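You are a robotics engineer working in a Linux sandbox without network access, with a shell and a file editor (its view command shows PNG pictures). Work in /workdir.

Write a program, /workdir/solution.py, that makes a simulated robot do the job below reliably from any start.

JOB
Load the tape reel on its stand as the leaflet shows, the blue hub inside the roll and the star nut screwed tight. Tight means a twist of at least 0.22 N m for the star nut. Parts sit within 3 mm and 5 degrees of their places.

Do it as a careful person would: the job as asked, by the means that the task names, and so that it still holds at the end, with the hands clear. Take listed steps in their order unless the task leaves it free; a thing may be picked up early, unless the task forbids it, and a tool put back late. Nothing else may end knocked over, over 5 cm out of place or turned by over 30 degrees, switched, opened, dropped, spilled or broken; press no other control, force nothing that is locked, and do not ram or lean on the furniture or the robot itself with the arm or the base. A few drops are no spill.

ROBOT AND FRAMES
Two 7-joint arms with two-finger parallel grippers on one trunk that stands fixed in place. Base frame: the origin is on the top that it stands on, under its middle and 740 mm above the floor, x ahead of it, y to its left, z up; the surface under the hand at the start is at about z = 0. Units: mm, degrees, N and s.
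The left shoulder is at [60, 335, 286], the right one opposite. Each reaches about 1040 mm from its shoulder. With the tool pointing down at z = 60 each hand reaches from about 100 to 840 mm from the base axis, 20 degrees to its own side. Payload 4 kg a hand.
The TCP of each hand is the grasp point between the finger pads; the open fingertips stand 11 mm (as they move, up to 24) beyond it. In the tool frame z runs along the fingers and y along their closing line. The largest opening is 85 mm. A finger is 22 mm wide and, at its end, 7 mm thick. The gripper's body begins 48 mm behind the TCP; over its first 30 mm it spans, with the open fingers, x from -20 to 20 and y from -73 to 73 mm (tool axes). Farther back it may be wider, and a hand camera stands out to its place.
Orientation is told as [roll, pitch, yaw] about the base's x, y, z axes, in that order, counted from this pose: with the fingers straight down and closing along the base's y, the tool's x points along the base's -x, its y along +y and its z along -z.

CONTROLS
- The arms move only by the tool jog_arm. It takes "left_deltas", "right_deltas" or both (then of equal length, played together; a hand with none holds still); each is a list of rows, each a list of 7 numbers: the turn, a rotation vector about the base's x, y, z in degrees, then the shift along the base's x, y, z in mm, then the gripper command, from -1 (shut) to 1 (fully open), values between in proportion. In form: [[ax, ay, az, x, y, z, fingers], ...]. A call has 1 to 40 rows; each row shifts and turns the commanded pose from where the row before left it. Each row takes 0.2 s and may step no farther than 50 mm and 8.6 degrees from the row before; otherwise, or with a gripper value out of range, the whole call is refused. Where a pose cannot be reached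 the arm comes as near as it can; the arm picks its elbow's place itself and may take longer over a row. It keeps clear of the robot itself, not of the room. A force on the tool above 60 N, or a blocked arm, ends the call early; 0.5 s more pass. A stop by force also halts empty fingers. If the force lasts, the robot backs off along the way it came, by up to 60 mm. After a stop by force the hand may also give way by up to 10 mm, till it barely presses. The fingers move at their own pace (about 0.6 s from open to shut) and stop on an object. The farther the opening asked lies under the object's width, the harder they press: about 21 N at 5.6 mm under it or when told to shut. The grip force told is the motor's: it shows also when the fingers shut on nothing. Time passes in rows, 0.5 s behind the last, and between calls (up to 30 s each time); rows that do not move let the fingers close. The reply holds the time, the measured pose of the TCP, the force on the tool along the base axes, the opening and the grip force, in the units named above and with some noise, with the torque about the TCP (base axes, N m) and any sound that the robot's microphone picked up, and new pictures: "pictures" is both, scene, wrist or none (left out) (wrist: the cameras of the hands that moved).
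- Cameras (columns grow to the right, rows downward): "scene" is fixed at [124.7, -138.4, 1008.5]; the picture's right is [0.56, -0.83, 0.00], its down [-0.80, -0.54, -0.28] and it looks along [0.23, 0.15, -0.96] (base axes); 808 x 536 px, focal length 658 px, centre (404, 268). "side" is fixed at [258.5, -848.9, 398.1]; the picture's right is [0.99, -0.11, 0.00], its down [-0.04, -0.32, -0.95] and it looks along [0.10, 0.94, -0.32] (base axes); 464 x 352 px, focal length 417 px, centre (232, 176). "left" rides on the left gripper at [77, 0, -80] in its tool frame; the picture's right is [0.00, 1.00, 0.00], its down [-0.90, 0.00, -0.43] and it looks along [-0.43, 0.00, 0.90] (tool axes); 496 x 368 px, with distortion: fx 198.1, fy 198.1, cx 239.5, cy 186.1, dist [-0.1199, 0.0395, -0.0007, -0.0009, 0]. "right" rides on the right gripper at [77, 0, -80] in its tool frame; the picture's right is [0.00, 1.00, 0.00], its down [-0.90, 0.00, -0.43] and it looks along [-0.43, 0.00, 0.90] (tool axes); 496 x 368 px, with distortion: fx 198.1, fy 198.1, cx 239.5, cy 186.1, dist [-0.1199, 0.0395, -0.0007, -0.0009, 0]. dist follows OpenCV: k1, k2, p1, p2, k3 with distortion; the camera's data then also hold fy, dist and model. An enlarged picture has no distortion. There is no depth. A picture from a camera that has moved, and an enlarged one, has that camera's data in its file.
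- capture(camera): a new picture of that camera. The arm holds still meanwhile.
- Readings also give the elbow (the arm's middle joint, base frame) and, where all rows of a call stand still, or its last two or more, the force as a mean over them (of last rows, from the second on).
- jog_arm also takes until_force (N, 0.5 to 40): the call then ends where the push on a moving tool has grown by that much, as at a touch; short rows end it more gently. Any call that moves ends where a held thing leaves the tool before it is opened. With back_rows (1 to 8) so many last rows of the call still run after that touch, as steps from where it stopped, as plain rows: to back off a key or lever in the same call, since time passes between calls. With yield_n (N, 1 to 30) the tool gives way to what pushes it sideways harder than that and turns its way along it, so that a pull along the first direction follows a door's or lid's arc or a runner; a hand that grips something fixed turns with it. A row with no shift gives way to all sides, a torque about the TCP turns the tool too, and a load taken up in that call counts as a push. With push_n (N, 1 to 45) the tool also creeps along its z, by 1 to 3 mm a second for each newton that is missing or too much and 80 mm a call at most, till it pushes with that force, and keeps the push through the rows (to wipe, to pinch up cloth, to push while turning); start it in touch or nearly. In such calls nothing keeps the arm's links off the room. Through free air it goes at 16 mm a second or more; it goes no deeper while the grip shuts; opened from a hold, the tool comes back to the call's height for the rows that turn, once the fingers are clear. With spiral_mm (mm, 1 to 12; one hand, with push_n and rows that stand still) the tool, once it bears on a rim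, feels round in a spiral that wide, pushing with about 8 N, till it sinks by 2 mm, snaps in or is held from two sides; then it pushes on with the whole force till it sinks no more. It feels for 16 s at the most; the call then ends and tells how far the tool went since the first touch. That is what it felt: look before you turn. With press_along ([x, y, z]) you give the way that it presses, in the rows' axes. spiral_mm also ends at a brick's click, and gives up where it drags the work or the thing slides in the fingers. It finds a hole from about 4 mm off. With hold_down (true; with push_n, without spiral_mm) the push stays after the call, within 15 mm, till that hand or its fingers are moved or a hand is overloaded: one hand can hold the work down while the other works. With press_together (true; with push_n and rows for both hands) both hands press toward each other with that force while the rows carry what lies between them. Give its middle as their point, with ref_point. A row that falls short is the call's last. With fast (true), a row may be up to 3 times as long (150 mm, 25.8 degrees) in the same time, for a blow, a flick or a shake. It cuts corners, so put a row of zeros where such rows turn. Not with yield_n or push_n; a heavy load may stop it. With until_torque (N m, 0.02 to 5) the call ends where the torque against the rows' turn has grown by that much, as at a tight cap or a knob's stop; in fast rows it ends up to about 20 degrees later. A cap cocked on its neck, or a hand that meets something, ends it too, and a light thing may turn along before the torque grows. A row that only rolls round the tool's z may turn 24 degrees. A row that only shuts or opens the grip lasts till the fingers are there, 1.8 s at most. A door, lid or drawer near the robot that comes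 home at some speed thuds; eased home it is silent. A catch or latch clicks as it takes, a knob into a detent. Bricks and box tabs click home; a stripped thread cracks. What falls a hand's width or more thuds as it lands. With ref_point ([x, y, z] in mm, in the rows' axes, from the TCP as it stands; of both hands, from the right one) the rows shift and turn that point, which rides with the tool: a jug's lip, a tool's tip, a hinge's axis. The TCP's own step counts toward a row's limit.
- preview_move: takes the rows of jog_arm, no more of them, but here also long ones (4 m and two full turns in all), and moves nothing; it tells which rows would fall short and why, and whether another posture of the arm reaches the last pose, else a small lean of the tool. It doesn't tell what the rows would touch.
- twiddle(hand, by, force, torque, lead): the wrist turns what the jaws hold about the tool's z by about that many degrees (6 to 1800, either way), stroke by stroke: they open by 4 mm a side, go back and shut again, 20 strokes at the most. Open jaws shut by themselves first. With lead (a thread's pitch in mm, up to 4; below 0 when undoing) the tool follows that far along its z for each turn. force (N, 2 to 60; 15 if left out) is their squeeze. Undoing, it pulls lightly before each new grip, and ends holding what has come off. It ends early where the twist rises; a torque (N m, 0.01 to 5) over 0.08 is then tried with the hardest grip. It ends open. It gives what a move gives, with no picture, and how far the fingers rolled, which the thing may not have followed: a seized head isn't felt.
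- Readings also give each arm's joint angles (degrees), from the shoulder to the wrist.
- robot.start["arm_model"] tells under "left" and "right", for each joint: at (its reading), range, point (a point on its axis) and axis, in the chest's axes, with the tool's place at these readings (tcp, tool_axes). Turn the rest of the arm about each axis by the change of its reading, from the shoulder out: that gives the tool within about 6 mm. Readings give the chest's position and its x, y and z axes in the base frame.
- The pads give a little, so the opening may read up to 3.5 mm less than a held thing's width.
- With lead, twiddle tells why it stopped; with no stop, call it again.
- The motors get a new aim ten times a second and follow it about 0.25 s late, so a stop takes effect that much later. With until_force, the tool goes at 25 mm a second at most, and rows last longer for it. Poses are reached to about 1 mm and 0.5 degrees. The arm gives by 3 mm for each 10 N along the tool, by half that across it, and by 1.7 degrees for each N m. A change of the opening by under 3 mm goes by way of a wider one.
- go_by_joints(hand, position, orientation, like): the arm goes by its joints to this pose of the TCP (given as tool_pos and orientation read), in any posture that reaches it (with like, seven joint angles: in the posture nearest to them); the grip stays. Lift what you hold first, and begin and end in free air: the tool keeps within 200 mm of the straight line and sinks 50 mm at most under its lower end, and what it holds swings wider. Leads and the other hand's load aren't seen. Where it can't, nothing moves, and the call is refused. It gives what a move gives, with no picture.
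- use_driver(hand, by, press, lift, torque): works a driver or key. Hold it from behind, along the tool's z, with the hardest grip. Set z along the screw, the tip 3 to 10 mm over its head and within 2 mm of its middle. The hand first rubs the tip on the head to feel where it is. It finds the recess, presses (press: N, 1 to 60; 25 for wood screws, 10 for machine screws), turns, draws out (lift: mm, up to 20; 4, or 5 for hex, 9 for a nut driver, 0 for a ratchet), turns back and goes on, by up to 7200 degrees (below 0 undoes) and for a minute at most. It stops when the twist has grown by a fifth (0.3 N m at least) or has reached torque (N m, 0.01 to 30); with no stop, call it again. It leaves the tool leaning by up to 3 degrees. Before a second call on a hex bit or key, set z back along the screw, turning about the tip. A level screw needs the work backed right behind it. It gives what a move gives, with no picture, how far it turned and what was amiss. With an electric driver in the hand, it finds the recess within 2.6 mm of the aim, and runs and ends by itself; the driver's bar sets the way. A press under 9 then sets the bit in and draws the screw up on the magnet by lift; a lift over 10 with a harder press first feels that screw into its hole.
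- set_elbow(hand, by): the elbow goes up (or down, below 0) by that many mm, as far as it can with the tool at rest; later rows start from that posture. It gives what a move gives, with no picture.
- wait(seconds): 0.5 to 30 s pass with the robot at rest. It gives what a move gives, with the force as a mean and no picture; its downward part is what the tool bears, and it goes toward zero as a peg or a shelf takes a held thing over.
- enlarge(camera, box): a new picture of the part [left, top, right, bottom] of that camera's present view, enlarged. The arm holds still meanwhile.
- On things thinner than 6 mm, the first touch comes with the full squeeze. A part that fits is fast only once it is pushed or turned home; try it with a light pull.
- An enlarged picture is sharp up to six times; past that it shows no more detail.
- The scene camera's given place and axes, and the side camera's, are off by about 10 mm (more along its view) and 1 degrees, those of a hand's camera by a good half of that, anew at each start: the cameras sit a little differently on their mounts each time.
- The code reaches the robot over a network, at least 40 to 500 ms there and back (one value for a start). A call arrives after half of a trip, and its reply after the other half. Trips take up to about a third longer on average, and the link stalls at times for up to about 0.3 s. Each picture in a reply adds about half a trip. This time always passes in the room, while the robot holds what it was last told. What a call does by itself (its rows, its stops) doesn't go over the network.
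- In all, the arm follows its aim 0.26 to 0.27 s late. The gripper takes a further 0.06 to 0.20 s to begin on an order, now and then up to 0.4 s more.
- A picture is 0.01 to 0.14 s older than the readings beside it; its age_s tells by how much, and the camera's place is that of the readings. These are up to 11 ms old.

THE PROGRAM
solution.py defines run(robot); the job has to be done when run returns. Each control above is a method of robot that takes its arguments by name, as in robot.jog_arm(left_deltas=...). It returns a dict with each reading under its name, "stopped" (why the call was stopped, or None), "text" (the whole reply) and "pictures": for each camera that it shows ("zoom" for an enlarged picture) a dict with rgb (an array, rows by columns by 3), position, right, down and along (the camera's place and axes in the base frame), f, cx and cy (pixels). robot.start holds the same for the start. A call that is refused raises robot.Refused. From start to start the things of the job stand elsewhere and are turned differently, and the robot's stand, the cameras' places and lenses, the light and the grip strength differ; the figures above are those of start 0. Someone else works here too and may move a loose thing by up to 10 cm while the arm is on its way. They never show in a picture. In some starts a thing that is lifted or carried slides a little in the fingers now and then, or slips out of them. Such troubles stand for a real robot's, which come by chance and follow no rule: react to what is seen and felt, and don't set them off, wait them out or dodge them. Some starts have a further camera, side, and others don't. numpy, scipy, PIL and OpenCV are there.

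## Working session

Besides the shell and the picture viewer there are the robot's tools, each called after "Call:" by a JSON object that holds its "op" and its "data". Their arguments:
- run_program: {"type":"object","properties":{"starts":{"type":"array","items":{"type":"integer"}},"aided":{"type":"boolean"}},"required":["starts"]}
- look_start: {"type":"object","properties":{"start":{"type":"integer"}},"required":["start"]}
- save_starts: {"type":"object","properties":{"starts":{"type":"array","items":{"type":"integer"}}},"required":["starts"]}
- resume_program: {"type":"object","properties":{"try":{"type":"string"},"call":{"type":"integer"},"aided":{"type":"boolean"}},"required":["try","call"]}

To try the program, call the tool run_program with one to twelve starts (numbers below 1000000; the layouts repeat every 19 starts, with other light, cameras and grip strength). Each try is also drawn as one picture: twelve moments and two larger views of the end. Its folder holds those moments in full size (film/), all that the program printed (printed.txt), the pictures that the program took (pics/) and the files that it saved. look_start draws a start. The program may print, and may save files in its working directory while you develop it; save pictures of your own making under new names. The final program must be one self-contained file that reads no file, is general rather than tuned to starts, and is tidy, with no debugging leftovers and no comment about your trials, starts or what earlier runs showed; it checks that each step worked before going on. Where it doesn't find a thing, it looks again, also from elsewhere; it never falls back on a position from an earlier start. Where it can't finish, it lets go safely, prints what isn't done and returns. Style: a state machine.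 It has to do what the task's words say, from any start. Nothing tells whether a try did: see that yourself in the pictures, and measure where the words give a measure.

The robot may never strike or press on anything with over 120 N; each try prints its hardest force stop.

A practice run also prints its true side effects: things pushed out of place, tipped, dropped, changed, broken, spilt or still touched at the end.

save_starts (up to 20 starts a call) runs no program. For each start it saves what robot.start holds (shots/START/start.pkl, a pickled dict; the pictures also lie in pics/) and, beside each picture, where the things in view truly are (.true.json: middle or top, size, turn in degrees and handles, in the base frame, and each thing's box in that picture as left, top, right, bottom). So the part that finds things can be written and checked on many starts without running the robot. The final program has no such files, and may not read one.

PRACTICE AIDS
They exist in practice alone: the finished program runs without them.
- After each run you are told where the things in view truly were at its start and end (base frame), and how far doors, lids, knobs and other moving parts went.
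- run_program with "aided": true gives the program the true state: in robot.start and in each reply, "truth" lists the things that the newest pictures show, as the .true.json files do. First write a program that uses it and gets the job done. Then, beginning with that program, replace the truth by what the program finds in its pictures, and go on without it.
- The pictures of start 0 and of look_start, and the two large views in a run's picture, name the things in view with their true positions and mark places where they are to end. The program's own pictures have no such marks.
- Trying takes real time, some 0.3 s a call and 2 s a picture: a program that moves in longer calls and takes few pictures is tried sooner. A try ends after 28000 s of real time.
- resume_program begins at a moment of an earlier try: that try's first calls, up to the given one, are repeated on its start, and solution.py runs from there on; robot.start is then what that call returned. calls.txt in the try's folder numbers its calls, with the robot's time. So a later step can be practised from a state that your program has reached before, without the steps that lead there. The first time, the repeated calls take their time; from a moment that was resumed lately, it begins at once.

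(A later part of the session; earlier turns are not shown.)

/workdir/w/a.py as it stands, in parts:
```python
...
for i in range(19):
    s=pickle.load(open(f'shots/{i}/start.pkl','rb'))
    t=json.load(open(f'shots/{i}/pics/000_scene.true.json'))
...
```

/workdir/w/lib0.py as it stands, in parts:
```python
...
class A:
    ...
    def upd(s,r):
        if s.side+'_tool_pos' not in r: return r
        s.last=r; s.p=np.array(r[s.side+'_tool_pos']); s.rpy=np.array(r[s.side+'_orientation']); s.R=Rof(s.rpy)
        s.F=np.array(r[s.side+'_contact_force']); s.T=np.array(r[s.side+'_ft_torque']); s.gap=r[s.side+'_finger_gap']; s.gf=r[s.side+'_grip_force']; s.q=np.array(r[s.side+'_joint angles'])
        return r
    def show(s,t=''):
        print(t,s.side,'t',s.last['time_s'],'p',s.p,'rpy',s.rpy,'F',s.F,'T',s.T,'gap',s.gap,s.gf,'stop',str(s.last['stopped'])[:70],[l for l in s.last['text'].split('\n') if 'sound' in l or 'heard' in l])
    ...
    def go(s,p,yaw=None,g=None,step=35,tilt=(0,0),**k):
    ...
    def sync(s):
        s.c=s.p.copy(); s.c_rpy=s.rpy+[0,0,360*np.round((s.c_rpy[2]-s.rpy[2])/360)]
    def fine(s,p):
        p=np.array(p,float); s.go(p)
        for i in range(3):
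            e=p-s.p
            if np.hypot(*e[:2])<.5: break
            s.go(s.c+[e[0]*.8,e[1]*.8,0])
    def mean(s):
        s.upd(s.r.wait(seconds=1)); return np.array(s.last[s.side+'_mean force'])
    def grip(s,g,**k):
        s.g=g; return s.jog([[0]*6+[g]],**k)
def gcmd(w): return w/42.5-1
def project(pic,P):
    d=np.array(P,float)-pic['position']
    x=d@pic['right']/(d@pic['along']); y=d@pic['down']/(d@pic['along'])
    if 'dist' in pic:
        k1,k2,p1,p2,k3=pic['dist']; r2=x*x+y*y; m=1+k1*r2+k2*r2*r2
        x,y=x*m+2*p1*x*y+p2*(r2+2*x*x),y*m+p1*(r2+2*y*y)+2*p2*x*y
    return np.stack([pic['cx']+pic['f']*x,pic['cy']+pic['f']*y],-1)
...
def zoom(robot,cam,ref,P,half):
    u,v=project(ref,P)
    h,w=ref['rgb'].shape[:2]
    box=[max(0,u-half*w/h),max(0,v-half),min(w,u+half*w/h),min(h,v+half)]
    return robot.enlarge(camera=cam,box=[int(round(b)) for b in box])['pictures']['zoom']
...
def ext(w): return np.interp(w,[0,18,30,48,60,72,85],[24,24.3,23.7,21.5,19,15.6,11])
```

```bash
cd /workdir; cut -c1-210 runs/005_start0/printed.txt | sed "s/'size': \[[^]]*\], //; s/T \[[^]]*\] //" | head -52; ls runs/005_start0/pics/*zoom.png | wc -l
```

```text
===== cork brake ring
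down left t 10.5 p [434.8 264.1  23.4] rpy [0. 0. 0.] F [-0.3  0.3 -0.2] gap 66.5 0.1 stop None []
grip left t 13.0 p [434.7 264.1  23.4] rpy [0. 0. 0.] F [-0.2  0.2 -0.1] gap 47.9 20.5 stop None []
weight [ 0.11  0.06 -0.06]
lift left t 15.8 p [434.4 264.4  44.6] rpy [0. 0. 0.] F [0.5 1.2 0.7] gap 47.9 21.1 stop None []
over left t 21.7 p [ 332.5 -109.5  129.1] rpy [0. 0. 0.] F [-0.1  0.6 -0.2] gap 47.9 20.4 stop None []
[{'name': 'cork brake ring', 'centre': [332.0, -110.0, 111.0], 'yaw': 2.0, 'tilt': 0, 'foot_top_z': [106.0, 116.0]}]
insert left t 27.1 p [ 333.  -109.8   53.6] rpy [0.  0.1 0. ] F [-1.4 -0.8  0.5] gap 47.9 20.6 stop stopped in row 20 (left hand): the force on the tool changed by as muc []
bottom z 29.1 [-0.4  -0.62  0.41]
open left t 29.7 p [ 333.8 -109.    53.3] rpy [0. 0. 0.] F [ 0.3  0.4 -0.6] gap 57.7 0.0 stop None []
[{'name': 'cork brake ring', 'centre': [332.0, -110.0, 35.0], 'yaw': 2.0, 'tilt': 0, 'foot_top_z': [30.0, 40.0]}]
===== grey flange
down left t 43.1 p [141.2 115.9  28.2] rpy [ 0.2  0.1 89.9] F [-0.4 -0.4 -0.3] gap 47.9 0.0 stop None []
grip left t 45.3 p [141.3 116.2  28.2] rpy [ 0.1  0.  89.8] F [ 1.1 -0.2 -0.2] gap 0.0 15.3 stop None []
weight [ 0.18 -0.09 -0.01]
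lift left t 48.1 p [140.5 117.1  47.8] rpy [ 0.1  0.  89.8] F [-0.5 -0.4  0.9] gap 0.0 14.8 stop None []
over left t 52.7 p [ 332.4 -110.   134. ] rpy [ 0.1  0.  89.8] F [-0.5 -0.5 -0.3] gap 0.0 14.8 stop None []
[{'name': 'grey flange', 'centre': [154.0, 61.0, 8.0], 'yaw': 71.0, 'tilt': 0, 'foot_top_z': [0.0, 16.0]}]
insert left t 54.7 p [ 332.5 -108.9  124.6] rpy [ 0.1  0.  89.8] F [ 0.1 -0.9  1.1] gap 0.0 15.2 stop stopped in row 5 (left hand): the force on the tool changed by as much []
bottom z 95.89999999999999 [ 0.06 -0.14  0.2 ]
open left t 57.5 p [ 332.  -108.4  124.6] rpy [ 0.1  0.  89.8] F [-0.6 -0.5 -0.3] gap 39.8 0.1 stop None []
[{'name': 'grey flange', 'centre': [154.0, 61.0, 8.0], 'yaw': 71.0, 'tilt': 0, 'foot_top_z': [0.0, 16.0]}]
===== fresh tape roll
down left t 71.0 p [445.1 113.6  23.6] rpy [ 0.1 -0.2  0.1] F [ 0.9 -0.9 -0.3] gap 34.6 0.1 stop None []
grip left t 73.2 p [445.1 113.8  23.6] rpy [ 0.1 -0.2  0.1] F [-0.4  0.2 -0.2] gap 88.9 0.0 stop None []
weight [0.05 0.19 0.11]
lift left t 76.0 p [444.9 113.2  43.5] rpy [ 0.1 -0.2  0.1] F [-0.2  0.2 -0.4] gap 85.1 0.1 stop None []
over left t 82.7 p [ 333.  -109.8  129.1] rpy [ 0.1 -0.2  0.1] F [-1.   0.3  0.1] gap 85.1 0.1 stop None []
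[{'name': 'fresh tape roll', 'centre': [446.0, 113.0, 10.0], 'yaw': 163.0, 'tilt': 0, 'foot_top_z': [0.0, 20.0]}]
insert left t 87.2 p [ 332.8 -109.3   64.2] rpy [ 0.1 -0.2  0.1] F [-0.5 -0.1 -1.1] gap 85.1 0.2 stop None []
bottom z 39.7 [-0.16  0.04 -0.05]
open left t 90.2 p [ 332.9 -109.    64.3] rpy [ 0.1 -0.2  0.1] F [-0.9 -0.1  0. ] gap 36.4 0.1 stop None []
[{'name': 'fresh tape roll', 'centre': [446.0, 113.0, 10.0], 'yaw': 163.0, 'tilt': 0, 'foot_top_z': [0.0, 20.0]}]
===== blue core hub
down right t 111.6 p [427.6 -28.7  44.9] rpy [ -0.1   0.  -90. ] F [ 0.4  0.4 -0.5] gap 48.0 0.1 stop None []
grip right t 113.5 p [427.6 -28.8  45. ] rpy [  0.   0. -90.] F [-0.8 -0.1 -0.1] gap 29.9 20.6 stop None []
weight [ 0.05 -0.12 -0.77]
lift right t 116.3 p [427.4 -29.4  64.8] rpy [  0.   0. -90.] F [-0.6  0.1 -0.4] gap 29.9 20.5 stop None []
over right t 121.4 p [ 332.1 -110.1  149.6] rpy [ -0.1   0.  -90. ] F [ 0.1 -0.4 -0.4] gap 29.9 20.4 stop None []
[{'name': 'blue core hub', 'centre': [332.0, -111.0, 122.0], 'yaw': -91.0, 'tilt': 0, 'foot_top_z': [105.0, 139.0]}]
insert right t 126.2 p [ 331.6 -109.2   85. ] rpy [  0.    0.1 -90. ] F [1.3 0.2 0.6] gap 29.9 21.2 stop stopped in row 17 (right hand): the force on the tool changed by as mu []
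bottom z 38.8 [ 2.26  0.86 -0.23]
open right t 128.8 p [ 330.7 -109.7   84.9] rpy [  0.    0.1 -90. ] F [-0.1 -0.4 -0.1] gap 39.8 0.0 stop None []
[{'name': 'blue core hub', 'centre': [332.0, -110.0, 57.0], 'yaw': -91.0, 'tilt': 0, 'foot_top_z': [40.0, 74.0]}]
===== white flange
down right t 139.1 p [ 330.8 -288.7   29. ] rpy [  0.   -0.1 -90.1] F [0.1 0.1 0.1] gap 61.9 0.0 stop None []
grip right t 141.8 p [ 330.7 -288.6   29. ] rpy [  0.1  -0.1 -90. ] F [-0.8  0.3  2.2] gap 43.2 20.7 stop None []
weight [-0.06 -0.23 -0.41]
lift right t 144.6 p [ 329.5 -287.6   48.2] rpy [  0.1  -0.1 -90. ] F [-0.1 -0.1 -0.4] gap 43.2 20.3 stop None []
over right t 151.1 p [ 332.4 -110.4  133.4] rpy [  0.1  -0.1 -90. ] F [-0.2 -0.4 -0.2] gap 43.2 20.9 stop None []
[{'name': 'white flange', 'centre': [333.0, -110.0, 113.0], 'yaw': -20.0, 'tilt': 0, 'foot_top_z': [105.0, 121.0]}]
insert right t 154.6 p [ 331.9 -109.1   88.4] rpy [  0.   -0.1 -90. ] F [-0.6 -0.2  0.4] gap 43.2 21.0 stop None []
33
```

```bash
cd /workdir; python3 -c "
import pickle,cv2,numpy as np
v=pickle.load(open('runs/005_start0/views.pkl','rb'))
ims=[]
for x in v:
    im=cv2.resize(x['zoom']['rgb'][:,:,::-1],(372,276),interpolation=cv2.INTER_AREA); cv2.putText(im,x['tag'],(5,18),0,.55,(0,255,255),1); ims.append(im)
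while len(ims)%4: ims.append(ims[0]*0)
cv2.imwrite('w/t.png',np.vstack([np.hstack(ims[i:i+4]) for i in range(0,len(ims),4)]))
"
```

```text
(no output)
```

View /workdir/w/t.png

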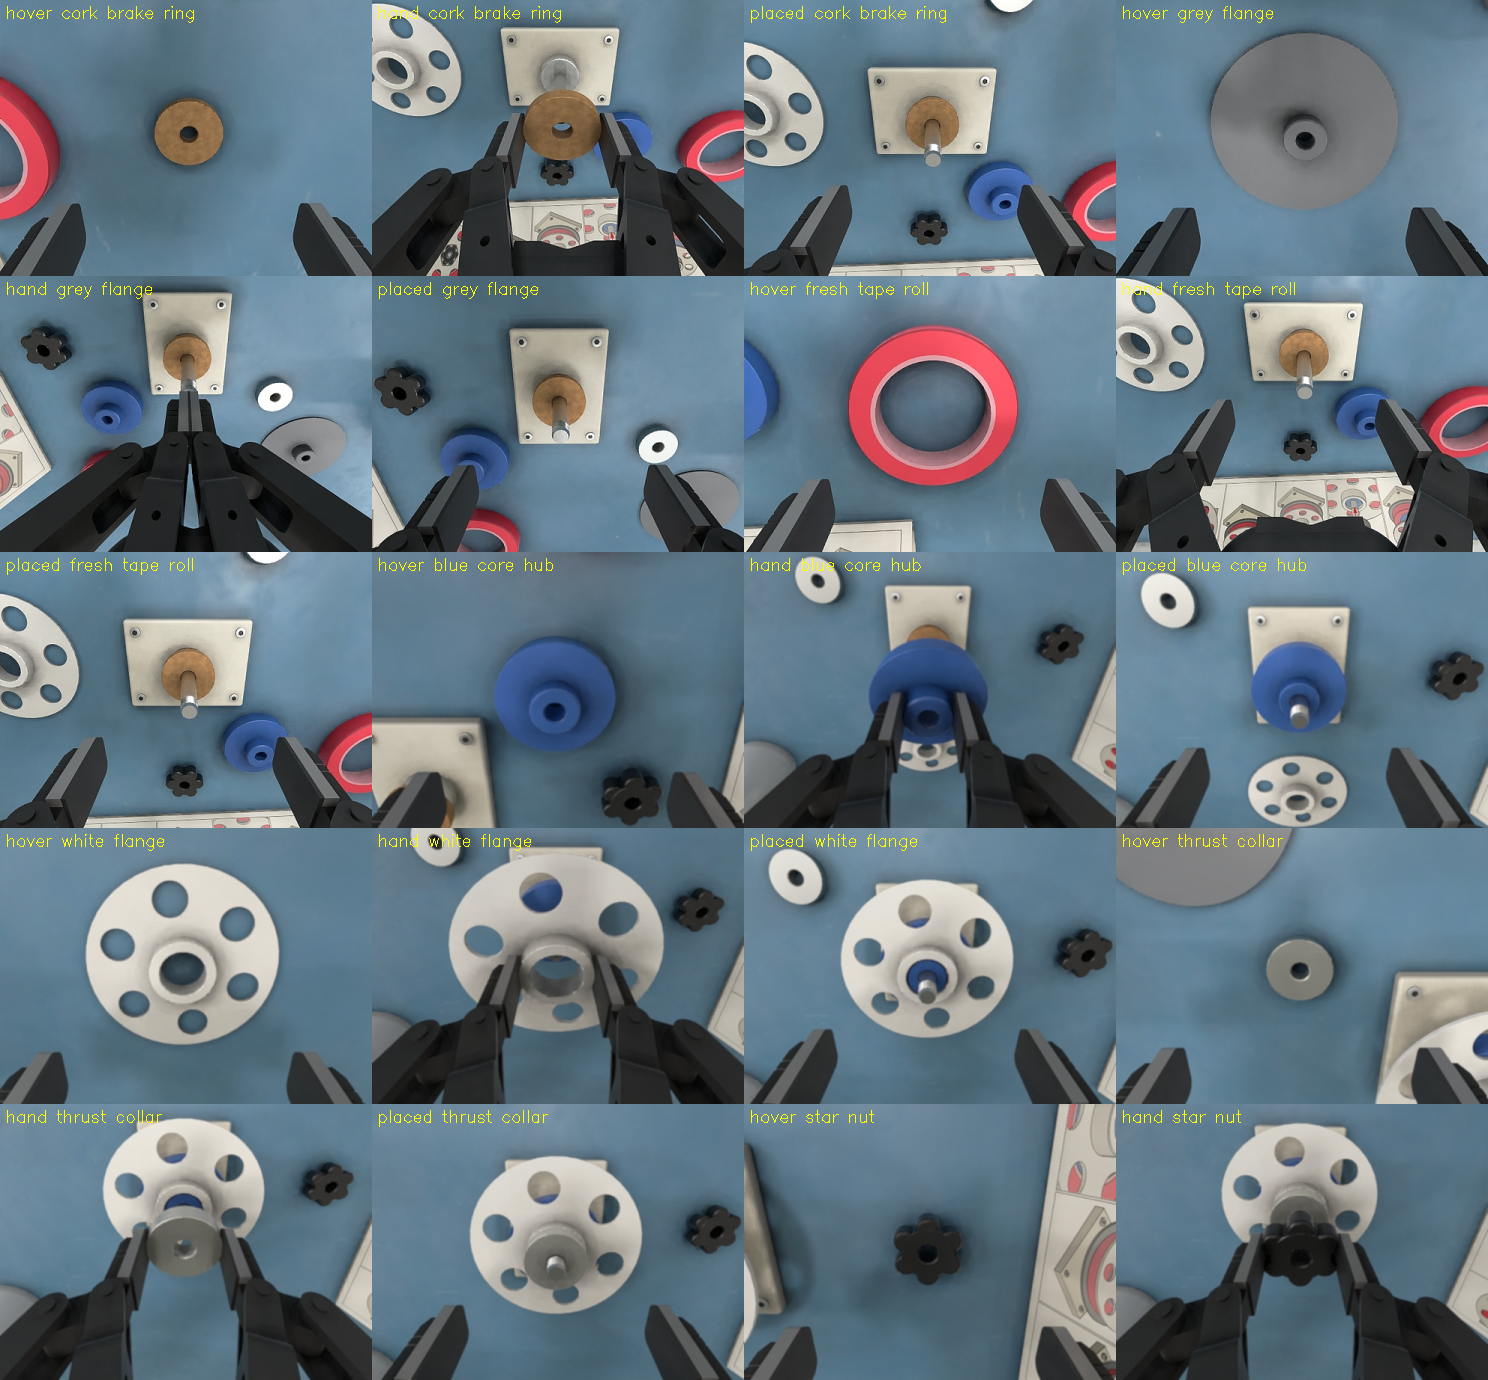

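```bash
cd /workdir; cat w/lib0.py > solution.py; cat >> solution.py <<'E'
def run(robot):
    L=A(robot,'left'); R=A(robot,'right'); S=np.array([332.2,-109.7])
    R.go([300,-480,300])
    def tr(n):
        t=[t for t in robot.capture(camera='scene')['truth']+robot.capture(camera='left')['truth'] if n in t['name']][0]
        print('   truth',t['centre'],t['tilt'],t['foot_top_z']); return np.array(t['centre'][:2])
    sw=robot.start['pictures']['side']
    a=L
    # clearance of the linkage to the spindle
    for w,d in [(18,47),(26,47),(18,51),(26,51),(26,55)]:
        a.go([S[0],S[1]+d,150],0,g=gcmd(w)); a.fine([S[0],S[1]+d,100]); a.go([a.c[0],a.c[1],62],step=2,until_force=2)
        print(w,d,'tip z',a.p[2]-ext(w),a.p,a.last['stopped'] is not None)
        a.go([a.c[0],a.c[1],150])
    c=tr('roll'); a.go([*c,100]); a.go([*c,60]); c=tr('roll')
    for w in [50,53,57,62]:
        a.go([*c,60],g=gcmd(36)); a.fine([*c,50]); a.go([a.c[0],a.c[1],24.5],step=5,until_force=5)
        a.grip(gcmd(w)); a.grip(a.g); a.show('inner %d'%w)
        a.go([a.c[0],a.c[1],34],step=3); print(a.mean()); tr('roll'); zoom(robot,'side',sw,[*c,30],35)
        a.go([a.c[0],a.c[1],24.5],step=3); a.grip(gcmd(36)); a.go([*c,60]); c=tr('roll')
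    for tip in [13,10]:
        p=c+[0,47]
        a.go([*p,60],g=gcmd(36)); a.fine([*p,55]); a.go([a.c[0],a.c[1],24.3+tip],step=5,until_force=5)
        a.grip(-1); a.grip(-1); a.show('wall %d'%tip)
        a.go([a.c[0],a.c[1],60+tip],step=8); print(a.mean(),a.T); tr('roll'); zoom(robot,'side',sw,[*c,50],35)
        a.go([p[0]-100,p[1],100]); a.go([*p,60+tip]); tr('roll')
        a.go([a.c[0],a.c[1],22+tip],step=3,until_force=3); a.show('set'); a.grip(gcmd(26)); a.go([a.c[0],a.c[1],60]); c=tr('roll')
E
```

```text
(no output)
```

Call:
{"op": "run_program", "data": {"starts": [0], "aided": true}}

```text
start 0: the program ran to its end; ended at 147 s after 146 calls; force stops 0; side effects: none; picture: runs/006_start0/film.png
truly, at the start (base frame, mm): cork brake ring middle [434.0, 265.0, 5.0], turned 2.0 degrees; grey flange middle [141.0, 116.0, 8.0], turned 73.0 degrees; fresh tape roll middle [445.0, 114.0, 10.0], turned 163.0 degrees; blue core hub middle [428.0, -29.0, 17.0], turned -91.0 degrees; white flange middle [331.0, -289.0, 8.0], turned -20.0 degrees; thrust collar middle [220.0, -46.0, 6.0], turned 100.0 degrees; star nut middle [485.0, -113.0, 11.0], turned -89.0 degrees; leaflet middle [658.0, -108.0, 133.0], turned -87.0 degrees
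truly, at the end (base frame, mm): cork brake ring middle [434.0, 265.0, 5.0], turned 2.0 degrees; grey flange middle [141.0, 116.0, 8.0], turned 73.0 degrees; fresh tape roll middle [448.0, 116.0, 10.0], turned 164.0 degrees; blue core hub middle [428.0, -29.0, 17.0], turned -91.0 degrees; white flange middle [331.0, -289.0, 8.0], turned -20.0 degrees; thrust collar middle [220.0, -46.0, 6.0], turned 100.0 degrees; star nut middle [485.0, -113.0, 11.0], turned -89.0 degrees; leaflet middle [658.0, -108.0, 133.0], turned -87.0 degrees
18 47 tip z 41.2 [331.5 -62.3  65.5] True
26 47 tip z 54.1 [333.5 -62.2  78. ] True
18 51 tip z 38.8 [332.5 -58.6  63.1] True
26 51 tip z 42.50000000000001 [332.4 -59.7  66.4] True
26 55 tip z 38.6 [331.8 -54.5  62.5] False
   truth [445.0, 114.0, 10.0] 0 [0.0, 20.0]
   truth [445.0, 114.0, 10.0] 0 [0.0, 20.0]
inner 50 left t 61.4 p [445.4 115.2  26.4] rpy [-0.1  0.1  0.1] F [ 0.3  1.  -0.2] T [-0.08 -0.01 -0.01] gap 49.0 0.1 stop None []
[ 0.04 -0.15 -1.3 ]
   truth [444.0, 114.0, 19.0] 0 [9.0, 29.0]
   truth [445.0, 115.0, 10.0] 0 [0.0, 20.0]
inner 53 left t 74.6 p [444.9 115.7  26.9] rpy [-0.1  0.2  0.1] F [-0.4 -0.3 -0.6] T [0.02 0.05 0.02] gap 52.7 0.0 stop None []
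[-0.27  0.05 -1.09]
   truth [446.0, 116.0, 19.0] 0 [9.0, 29.0]
   truth [446.0, 116.0, 10.0] 0 [0.0, 20.0]
inner 57 left t 89.8 p [445.7 114.5  26.1] rpy [-0.1  0.2  0.1] F [ 1.1  0.6 -1. ] T [ 0.02 -0.01 -0.02] gap 57.2 0.0 stop None []
[ 0.16  0.09 -1.2 ]
   truth [448.0, 115.0, 21.0] 1 [10.0, 32.0]
   truth [447.0, 115.0, 10.0] 0 [0.0, 20.0]
inner 62 left t 104.9 p [446.7 114.5  27.6] rpy [0.  0.2 0. ] F [ 0.3 -0.7  0.1] T [-0.06 -0.02 -0.04] gap 63.1 0.1 stop None []
[-0.02 -0.03 -1.14]
   truth [447.0, 115.0, 21.0] 1 [10.0, 31.0]
   truth [447.0, 115.0, 10.0] 0 [0.0, 20.0]
wall 13 left t 118.2 p [447.9 161.8  40.7] rpy [0.  0.1 0. ] F [ 0.3  0.2 -0.2] T [0.03 0.01 0.01] gap 19.2 21.1 stop None []
[-0.21 -0.11 -1.23] [ 0.08 -0.01  0.02]
   truth [445.0, 116.0, 45.0] 0 [35.0, 55.0]
   truth [448.0, 114.0, 46.0] 0 [36.0, 57.0]
set left t 127.8 p [446.8 161.7  40.7] rpy [0.1 0.1 0. ] F [-1.1 -0.5 -0.1] T [ 0.04 -0.01 -0.03] gap 19.2 21.0 stop stopped in row 13 (left hand): the force on the tool changed by as muc []
   truth [447.0, 115.0, 10.0] 0 [0.0, 20.0]
wall 10 left t 135.2 p [447.6 162.2  35.2] rpy [0.  0.1 0. ] F [-0.2  0.6  0.3] T [ 0.03  0.04 -0.01] gap 19.4 21.0 stop None []
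[-0.1   0.01 -1.18] [ 0.03  0.03 -0.02]
   truth [448.0, 116.0, 44.0] 0 [34.0, 54.0]
   truth [449.0, 116.0, 44.0] 0 [34.0, 54.0]
set left t 144.8 p [448.1 162.2  35.2] rpy [0.1 0.1 0. ] F [ 0.  -0.1 -0.7] T [ 0.08 -0.03  0.01] gap 19.4 20.5 stop stopped in row 13 (left hand): the force on the tool changed by as muc []
   truth [448.0, 116.0, 10.0] 0 [0.0, 20.0]
```

```bash
cd /workdir; d=$(ls -d runs/* | tail -1); cut -c1-150 $d/printed.txt | head -24
```

```text
18 47 tip z 41.2 [331.5 -62.3  65.5] True
26 47 tip z 54.1 [333.5 -62.2  78. ] True
18 51 tip z 38.8 [332.5 -58.6  63.1] True
26 51 tip z 42.50000000000001 [332.4 -59.7  66.4] True
26 55 tip z 38.6 [331.8 -54.5  62.5] False
   truth [445.0, 114.0, 10.0] 0 [0.0, 20.0]
   truth [445.0, 114.0, 10.0] 0 [0.0, 20.0]
inner 50 left t 61.4 p [445.4 115.2  26.4] rpy [-0.1  0.1  0.1] F [ 0.3  1.  -0.2] T [-0.08 -0.01 -0.01] gap 49.0 0.1 stop None []
[ 0.04 -0.15 -1.3 ]
   truth [444.0, 114.0, 19.0] 0 [9.0, 29.0]
   truth [445.0, 115.0, 10.0] 0 [0.0, 20.0]
inner 53 left t 74.6 p [444.9 115.7  26.9] rpy [-0.1  0.2  0.1] F [-0.4 -0.3 -0.6] T [0.02 0.05 0.02] gap 52.7 0.0 stop None []
[-0.27  0.05 -1.09]
   truth [446.0, 116.0, 19.0] 0 [9.0, 29.0]
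   truth [446.0, 116.0, 10.0] 0 [0.0, 20.0]
inner 57 left t 89.8 p [445.7 114.5  26.1] rpy [-0.1  0.2  0.1] F [ 1.1  0.6 -1. ] T [ 0.02 -0.01 -0.02] gap 57.2 0.0 stop None []
[ 0.16  0.09 -1.2 ]
   truth [448.0, 115.0, 21.0] 1 [10.0, 32.0]
   truth [447.0, 115.0, 10.0] 0 [0.0, 20.0]
inner 62 left t 104.9 p [446.7 114.5  27.6] rpy [0.  0.2 0. ] F [ 0.3 -0.7  0.1] T [-0.06 -0.02 -0.04] gap 63.1 0.1 stop None []
[-0.02 -0.03 -1.14]
   truth [447.0, 115.0, 21.0] 1 [10.0, 31.0]
   truth [447.0, 115.0, 10.0] 0 [0.0, 20.0]
wall 13 left t 118.2 p [447.9 161.8  40.7] rpy [0.  0.1 0. ] F [ 0.3  0.2 -0.2] T [0.03 0.01 0.01] gap 19.2 21.1 stop None []
```

```bash
cd /workdir; python3 - <<'E'
s=open('w/lib0.py').read()
s=s.replace('''        p=np.array(p,float); s.go(p)
        for i in range(3):
            e=p-s.p
            if np.hypot(*e[:2])<.5: break
            s.go(s.c+[e[0]*.8,e[1]*.8,0])
''','''        p=np.array(p,float); s.go(p)
        for i in range(3):
            e=p-s.p
            if np.hypot(*e[:2])<.5 and abs(e[2])<.8: break
            s.go(s.c+e*.8)
        s.c=p.copy()
''')
open('w/lib0.py','w').write(s)
E
cat w/lib0.py > solution.py; cat >> solution.py <<'E'
def run(robot):
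    L=A(robot,'left'); R=A(robot,'right'); S=np.array([332.2,-109.7])
    park={'left':[300,480,300],'right':[300,-480,300]}
    R.go(park['right'])
    views=[]
    def pic(a,tag,P,half):
        w=robot.capture(camera=a.side)['pictures'][a.side]
        z=zoom(robot,a.side,w,P,half)
        views.append(dict(tag=tag,side=a.side,p=a.p,rpy=a.rpy,gap=a.gap,wide=w,zoom=z))
        pickle.dump(views,open('views.pkl','wb'))
    T={t['name']:t for t in robot.start['truth']}
    def tr(n,cam):
        for t in robot.capture(camera=cam)['truth']: T[t['name']]=t
        t=T[n]; print('   truth',t['centre'],t['tilt'],t['foot_top_z']); return np.array(t['centre'][:2])
    sw=robot.start['pictures']['side']
    for name,a,w,tip,seat,yaw in [('cork brake ring',L,48,3,30,0),('grey flange',L,30,5.5,40,90),('fresh tape roll',L,53,4,43,0),('blue core hub',R,30,22.5,43,-90),('white flange',R,44,5.5,63,-90),('thrust collar',R,44,2.5,79,-90),('star nut',R,43,9,100,T['star nut']['yaw'])]:
        print('=====',name)
        o=L if a is R else R
        if np.linalg.norm(o.c-park[o.side])>5: o.go(park[o.side])
        h=tip+ext(w); roll='roll' in name
        pre=w+18 if not roll else 36
        for att in range(3):
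            c=np.array(T[name]['centre'][:2])
            a.go([*c,max(a.c[2],160)],yaw,g=gcmd(pre)); a.go([*c,110]); c=tr(name,a.side)
            a.fine([*c,h+30]); pic(a,'low '+name,[*c,10],130); c2=tr(name,a.side)
            if np.linalg.norm(c2-c)>2: continue
            a.go([*c,h],step=5,until_force=5)
            a.grip(-1 if not roll else gcmd(53)); a.grip(a.g); a.show('grip')
            if a.gap>20: break
            tr(name,a.side)
        a.go([*c,h+20],step=8); print('weight',a.mean())
        a.go([*c,h+115],step=25); a.go([*S,h+115])
        if roll: robot.wait(seconds=25)
        a.fine([*S,h+105]); a.show('over')
        pic(a,'hand '+name,[*S,115],130); tr(name,a.side)
        a.go([a.c[0],a.c[1],h+seat-(3 if not roll else 1)],step=4,until_force=6); a.show('insert'); print('bottom z',a.p[2]-h,a.mean())
        if 'nut' in name: break
        a.grip(gcmd(w+10 if not roll else 38))
        a.go([a.c[0],a.c[1],150],step=20); a.grip(1)
        pic(a,'placed '+name,[*S,60],110); tr(name,a.side)
        zoom(robot,'side',sw,[*S,70],35)
    robot.wait(seconds=.5)
E
```

```text
(no output)
```

Call:
{"op": "run_program", "data": {"starts": [0], "aided": true}}

```text
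start 0: the program ran to its end; ended at 236 s after 218 calls; force stops 0; side effects: reel collar is still touched; reel nut is still touched; picture: runs/007_start0/film.png
truly, at the start (base frame, mm): cork brake ring middle [434.0, 265.0, 5.0], turned 2.0 degrees; grey flange middle [141.0, 116.0, 8.0], turned 73.0 degrees; fresh tape roll middle [445.0, 114.0, 10.0], turned 163.0 degrees; blue core hub middle [428.0, -29.0, 17.0], turned -91.0 degrees; white flange middle [331.0, -289.0, 8.0], turned -20.0 degrees; thrust collar middle [220.0, -46.0, 6.0], turned 100.0 degrees; star nut middle [485.0, -113.0, 11.0], turned -89.0 degrees; leaflet middle [658.0, -108.0, 133.0], turned -87.0 degrees
truly, at the end (base frame, mm): cork brake ring middle [332.0, -110.0, 35.0], turned 7.0 degrees; grey flange middle [332.0, -110.0, 48.0], turned 73.0 degrees; fresh tape roll middle [332.0, -110.0, 53.0], turned 163.0 degrees; blue core hub middle [332.0, -110.0, 60.0], turned -91.0 degrees; white flange middle [332.0, -109.0, 71.0], turned -18.0 degrees; thrust collar middle [316.0, -99.0, 100.0], turned 31.0 degrees; star nut middle [330.0, -105.0, 132.0], turned -89.0 degrees; leaflet middle [658.0, -108.0, 133.0], turned -87.0 degrees; blue tape gun middle [266.0, 819.0, 29.0], turned 10.0 degrees
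0] 0 [105.0, 139.0]
insert right t 151.9 p [ 331.9 -109.5   88.7] rpy [ -0.1  -0.1 -90.1] F [ 1.2 -0.5  0.9] T [ 0.01  0.   -0.02] gap 29.9 20.4 stop stopped in row 17 (right hand): the force on the tool changed by as mu []
bottom z 42.5 [ 0.49 -0.25  0.18]
   truth [332.0, -110.0, 60.0] 0 [43.0, 77.0]
===== white flange
   truth [331.0, -289.0, 8.0] 0 [0.0, 16.0]
   truth [331.0, -289.0, 8.0] 0 [0.0, 16.0]
grip right t 167.3 p [ 331.  -289.5   27.3] rpy [ -0.1  -0.1 -90.1] F [-0.3 -0.6 -0.5] T [ 0.   -0.01 -0.03] gap 43.0 20.8 stop None []
weight [-0.01 -0.11 -0.56]
over right t 176.4 p [ 332.2 -110.2  132.7] rpy [ -0.1  -0.1 -90.1] F [ 0.5  0.2 -0.4] T [0.03 0.03 0.  ] gap 43.0 20.8 stop None []
   truth [332.0, -110.0, 114.0] 0 [106.0, 122.0]
insert right t 180.0 p [ 331.6 -109.9   90. ] rpy [ -0.1  -0.1 -90.1] F [-0.2 -0.1 -0.2] T [ 0.01 -0.02 -0.02] gap 43.0 20.6 stop stopped in row 12 (right hand): the force on the tool changed by as mu []
bottom z 62.51111111111111 [-0.18 -0.14  0.35]
   truth [332.0, -109.0, 71.0] 0 [63.0, 79.0]
===== thrust collar
   truth [220.0, -46.0, 6.0] 0 [0.0, 12.0]
   truth [220.0, -46.0, 6.0] 0 [0.0, 12.0]
grip right t 194.5 p [220.3 -47.   22.7] rpy [ -0.1  -0.1 -90.1] F [-0.3 -0.8  0.3] T [ 0.06  0.01 -0.02] gap 43.1 20.9 stop None []
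weight [ 0.14 -0.06 -0.27]
over right t 204.8 p [ 332.3 -109.6  130.4] rpy [ -0.1  -0.1 -90.1] F [ 0.5 -0.1 -0.7] T [0.01 0.03 0.03] gap 43.1 21.2 stop None []
   truth [332.0, -108.0, 114.0] 0 [108.0, 120.0]
insert right t 206.7 p [ 332.4 -108.2  121. ] rpy [ -0.1  -0.1 -90.1] F [ 0.  -0.8 -0.2] T [0.03 0.01 0.04] gap 42.1 19.8 stop stopped in row 5 (right hand): the force on the tool changed by as muc []
bottom z 96.51111111111112 [-0.07 -0.02 -0.4 ]
   truth [333.0, -102.0, 99.0] 63 [70.0, 128.0]
===== star nut
   truth [485.0, -113.0, 11.0] 0 [0.0, 21.0]
   truth [485.0, -113.0, 11.0] 0 [0.0, 21.0]
grip right t 222.7 p [ 484.9 -113.8   29.9] rpy [  0.1  -0.2 -89.1] F [-0.1  0.1  0. ] T [-0.04  0.01  0.01] gap 43.0 21.1 stop None []
weight [-0.11 -0.14 -0.14]
over right t 231.6 p [ 331.4 -107.2  140.6] rpy [ -1.2   1.6 -88.8] F [-8.4  5.1 49.8] T [ 0.55  1.29 -0.06] gap 43.6 20.5 stop None []
   truth [331.0, -107.0, 130.0] 10 [114.0, 146.0]
insert right t 232.9 p [ 330.8 -105.5  141.7] rpy [ -1.3   1.7 -88.7] F [-1.   0.7  4.8] T [0.05 0.18 0.01] gap 43.4 20.5 stop stopped in row 2 (right hand): the force on the tool changed by as muc []
bottom z 110.58888888888887 [-1.14  0.69  4.99]
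```

```bash
cd /workdir; d=$(ls -d runs/* | tail -1); sed "s/rpy \[[^]]*\] //; s/T \[[^]]*\] //;s/stop None \[\]//" $d/printed.txt | cut -c1-130 | head -48; tail -2 $d/calls.txt
```

```text
===== cork brake ring
   truth [434.0, 265.0, 5.0] 0 [0.0, 10.0]
   truth [434.0, 265.0, 5.0] 0 [0.0, 10.0]
grip left t 12.2 p [433.7 268.1  24.5] F [-0.2 -0.1  0. ] gap 48.0 20.7 
weight [-0.12  0.05 -0.18]
over left t 22.5 p [ 331.8 -110.2  129.1] F [0.9 0.7 0. ] gap 48.0 20.6 
   truth [332.0, -110.0, 109.0] 0 [104.0, 114.0]
insert left t 24.8 p [ 331.7 -110.6  112.6] F [ 0.2  0.3 -0.3] gap 48.0 21.5 stop stopped in row 7 (left hand): the force on the t
bottom z 88.1 [0.23 0.61 0.54]
   truth [332.0, -110.0, 35.0] 0 [30.0, 40.0]
===== grey flange
   truth [141.0, 116.0, 8.0] 0 [0.0, 16.0]
   truth [141.0, 116.0, 8.0] 0 [0.0, 16.0]
grip left t 42.8 p [141.  114.4  30. ] F [0.6 0.8 0.4] gap 28.9 20.7 
weight [-0.05  0.22 -0.59]
over left t 51.7 p [ 332.1 -109.9  134.1] F [ 0.6  0.  -1.3] gap 28.9 20.6 
   truth [332.0, -108.0, 112.0] 0 [104.0, 120.0]
insert left t 56.4 p [ 332.2 -111.4   69.8] F [-1.4 -4.3  0.3] gap 28.9 20.3 stop stopped in row 17 (left hand): the force on the 
bottom z 40.599999999999994 [-1.4  -4.42  0.05]
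   truth [332.0, -110.0, 48.0] 0 [40.0, 56.0]
===== fresh tape roll
   truth [445.0, 114.0, 10.0] 0 [0.0, 20.0]
   truth [445.0, 114.0, 10.0] 0 [0.0, 20.0]
grip left t 73.5 p [444.6 112.9  21.7] F [ 0.  -0.6 -1.5] gap 52.8 0.1 
weight [ 0.34  0.02 -1.16]
over left t 109.5 p [ 332.1 -109.1  130.2] F [-0.5 -0.5 -2. ] gap 52.8 0.0 
   truth [333.0, -109.0, 118.0] 0 [108.0, 128.0]
insert left t 113.7 p [ 331.8 -108.9   67.8] F [ 0.1  0.4 -0.6] gap 52.8 0.1 
bottom z 43.34166666666667 [-0.2   0.12 -0.85]
   truth [332.0, -110.0, 53.0] 0 [43.0, 63.0]
===== blue core hub
   truth [428.0, -29.0, 17.0] 0 [0.0, 34.0]
   truth [428.0, -29.0, 17.0] 0 [0.0, 34.0]
grip right t 138.5 p [426.3 -29.   46. ] F [-1.3 -0.4  0.2] gap 29.9 20.0 
weight [-0.16  0.08 -0.51]
over right t 147.2 p [ 332.1 -110.5  151.3] F [-0.2 -0.5 -1.3] gap 29.9 20.3 
   truth [332.0, -111.0, 122.0] 0 [105.0, 139.0]
insert right t 151.9 p [ 331.9 -109.5   88.7] F [ 1.2 -0.5  0.9] gap 29.9 20.4 stop stopped in row 17 (right hand): the force on t
bottom z 42.5 [ 0.49 -0.25  0.18]
   truth [332.0, -110.0, 60.0] 0 [43.0, 77.0]
===== white flange
   truth [331.0, -289.0, 8.0] 0 [0.0, 16.0]
   truth [331.0, -289.0, 8.0] 0 [0.0, 16.0]
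grip right t 167.3 p [ 331.  -289.5   27.3] F [-0.3 -0.6 -0.5] gap 43.0 20.8 
weight [-0.01 -0.11 -0.56]
over right t 176.4 p [ 332.2 -110.2  132.7] F [ 0.5  0.2 -0.4] gap 43.0 20.8 
   truth [332.0, -110.0, 114.0] 0 [106.0, 122.0]
insert right t 180.0 p [ 331.6 -109.9   90. ] F [-0.2 -0.1 -0.2] gap 43.0 20.6 stop stopped in row 12 (right hand): the force on t
217 234.5 s wait
218 235.6 s wait
```

```bash
cd /workdir; cat > w/c.py <<'E'
exec(open('w/lib0.py').read())
ims=[]
for i in range(19):
    s=pickle.load(open(f'shots/{i}/start.pkl','rb')); p=s['pictures']['scene']
    X,Y=np.meshgrid(np.arange(1150,-250,-4.),np.arange(900,-700,-4.),indexing='ij')
    uv=project(p,np.stack([X,Y,0*X],-1)).astype(np.float32)
    im=cv2.remap(p['rgb'][:,:,::-1].copy(),uv[...,0],uv[...,1],cv2.INTER_LINEAR)
    px=lambda x,y:(int((900-y)/4),int((1150-x)/4))
    for y in (-500,0,500): cv2.line(im,px(1150,y),px(-250,y),(0,255,255),1)
    for x in (0,400,800): cv2.line(im,px(x,900),px(x,-700),(0,255,255),1)
    cv2.putText(im,str(i),(5,25),0,.9,(0,0,255),2)
    ims.append(cv2.resize(im,(320,280),interpolation=cv2.INTER_AREA))
    print(i,s['left_elbow'],s['right_elbow'],s['left_joint angles'][6],s['right_joint angles'][6],s['left_orientation'][2],s['right_orientation'][2])
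ims.append(ims[0]*0)
cv2.imwrite('w/t.png',np.vstack([np.hstack(ims[i:i+5]) for i in range(0,20,5)]))
E
python3 w/c.py
```

```text
0 [211.7, 327.0, 679.1] [204.3, -474.4, 653.7] 140.3 145.1 0.0 0.0
1 [213.6, 519.7, 629.4] [153.9, -244.1, 687.4] 123.7 136.0 0.0 0.0
2 [134.7, 343.1, 698.7] [230.0, -417.7, 660.7] 153.9 147.0 0.0 0.0
3 [53.8, 336.8, 705.7] [219.1, -314.9, 675.4] 151.9 139.3 0.0 0.0
4 [229.6, 202.8, 648.8] [164.5, -253.8, 685.4] -142.0 135.2 0.0 0.0
5 [181.0, 226.9, 679.1] [215.3, -332.5, 678.2] -159.3 138.4 -0.1 0.0
6 [170.0, 322.0, 694.3] [264.1, -422.6, 642.7] 149.9 139.6 -0.1 -0.1
7 [157.7, 338.1, 694.5] [204.7, -335.7, 681.9] 151.7 141.2 0.0 0.0
8 [98.1, 347.8, 701.8] [122.0, -317.3, 701.5] 162.1 140.6 0.0 0.0
9 [95.8, 355.8, 704.8] [157.1, -256.9, 689.0] 160.5 135.4 0.0 0.0
10 [184.4, 319.3, 686.3] [137.0, -369.7, 700.3] 147.1 152.0 0.0 0.0
11 [257.8, 538.3, 594.5] [219.4, -282.4, 673.9] 130.2 140.3 0.1 0.0
12 [136.9, 306.1, 697.6] [248.0, -406.0, 651.9] 138.5 144.2 0.0 0.0
13 [75.5, 335.5, 704.7] [220.5, -271.5, 668.1] 166.9 140.5 0.1 0.0
14 [190.8, 273.6, 679.3] [161.1, -229.1, 680.4] -147.1 134.4 0.0 0.0
15 [207.9, 340.8, 680.3] [189.5, -406.8, 678.2] 139.0 137.6 0.0 -0.1
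16 [111.9, 336.9, 704.3] [206.2, -338.6, 674.9] 160.6 139.7 0.0 0.0
17 [195.1, 338.3, 689.3] [233.3, -432.9, 653.6] 143.1 144.4 0.0 -0.1
18 [69.3, 336.5, 707.4] [139.8, -300.8, 698.7] 169.0 137.5 0.0 0.0
```

View /workdir/w/t.png

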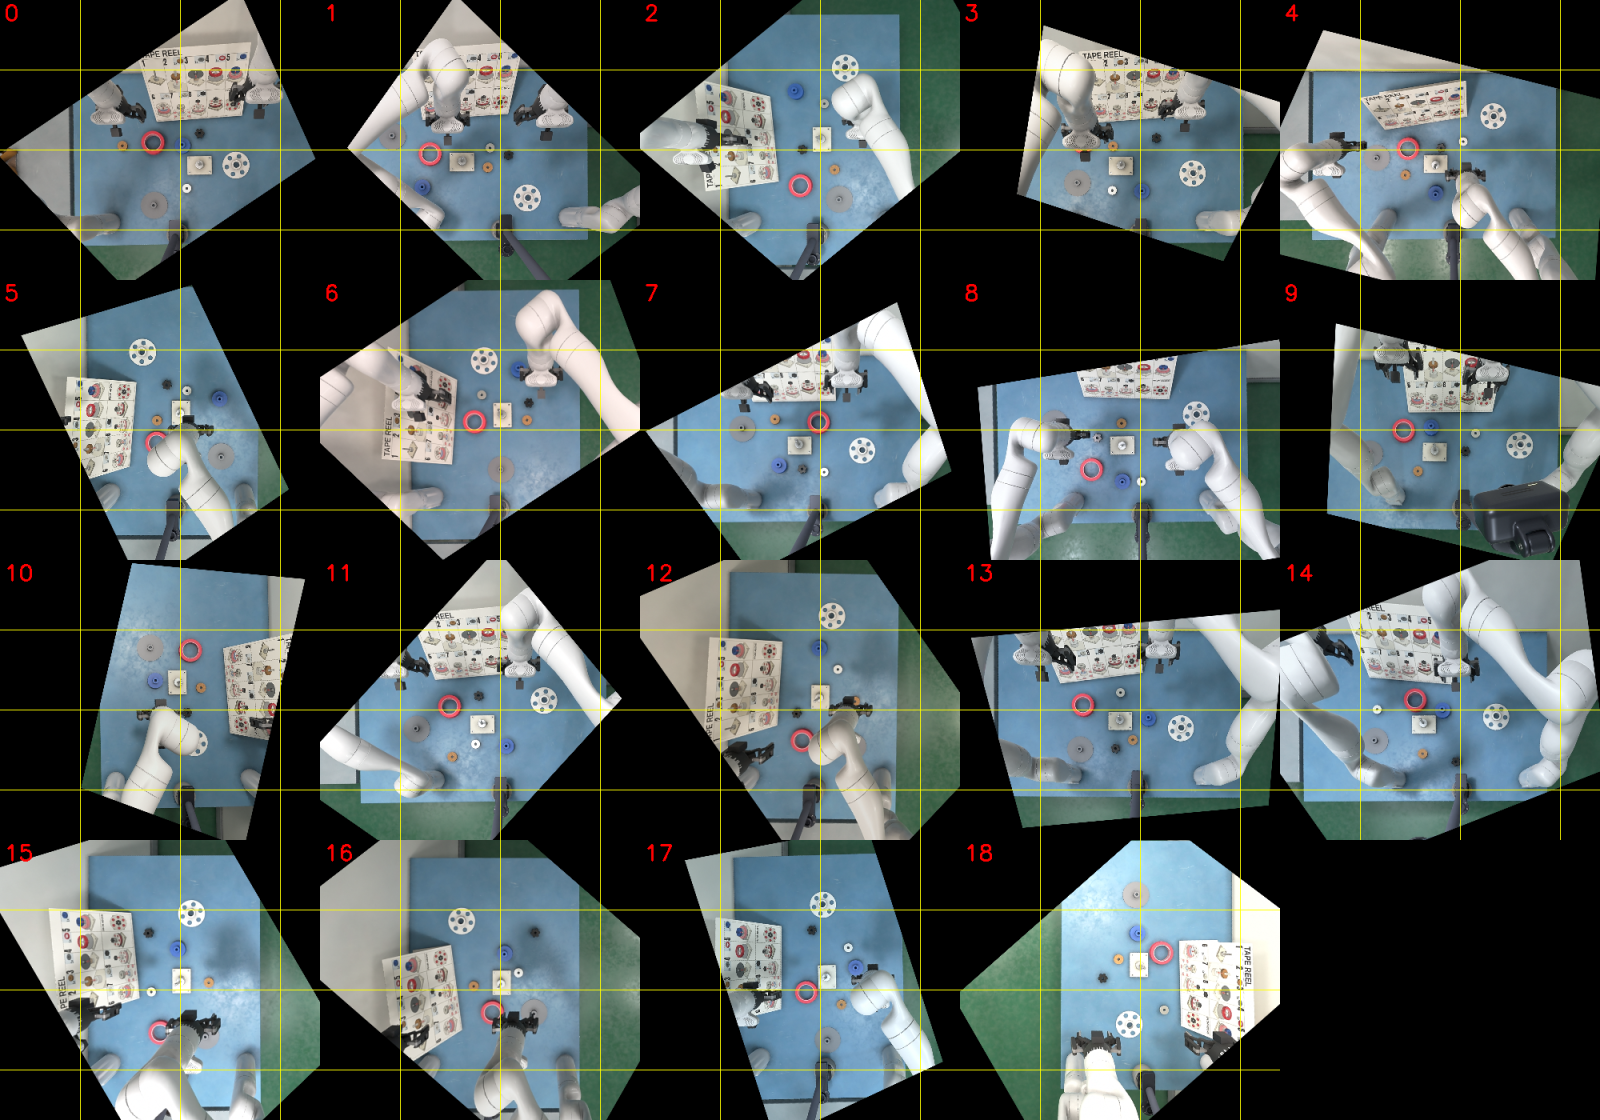

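```bash
cd /workdir; cat w/lib0.py > solution.py; cat >> solution.py <<'E'
def run(robot):
    L=A(robot,'left'); R=A(robot,'right')
    np.set_printoptions(precision=1)
    rng=np.random.default_rng(0)
    for a,sg in ((L,1),(R,-1)):
        hd=np.degrees(np.arctan2(sg*320-sg*335,200))
        like=[-hd if sg>0 else hd, -15,0,105,0,90,0]
        t=a.last['time_s']
        try:
            a.upd(robot.go_by_joints(hand=a.side,position=[260,sg*320,380],orientation=[0,0,180+hd],like=like)); a.sync(); a.show('park'); print(a.q,a.last[a.side+'_elbow'],a.last['text'][:150] if sg>0 else '')
        except robot.Refused as e: print('refused',e)
    for a,P in ((R,[332,-110,160]),(L,[480,0,160])):
        home=a.c.copy(); y0=a.c_rpy[2]
        for k in range(3):
            a.go(np.array(P)+[*rng.uniform(-150,50,2),40],y0+rng.uniform(-70,70)); a.go(np.array(P)+[0,0,40]); print(a.side,'arrive',a.p-P,a.q)
            o=[]
            for z in (34,28,25,22,19,16):
                e=np.array([P[0],P[1]])-a.p[:2]
                a.go([*(a.c[:2]+e*(1,.7,.5)[k]),P[2]+z],step=1.5); o.append((a.p-P)[:2])
            print(' corr',*o); o=[]
            for z in (10,0,-10,-20,-30):
                a.go([*a.c[:2],P[2]+z],step=1.5,until_force=3); o.append(a.p-P-[0,0,z])
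            print(' down',*o)
        a.go(home,y0); print(a.q,a.last[a.side+'_elbow'])
        a.upd(robot.set_elbow(hand=a.side,by=100)); print('elbow',a.q,a.last[a.side+'_elbow'],a.p-a.c,a.last['stopped'])
E
```

```text
(no output)
```

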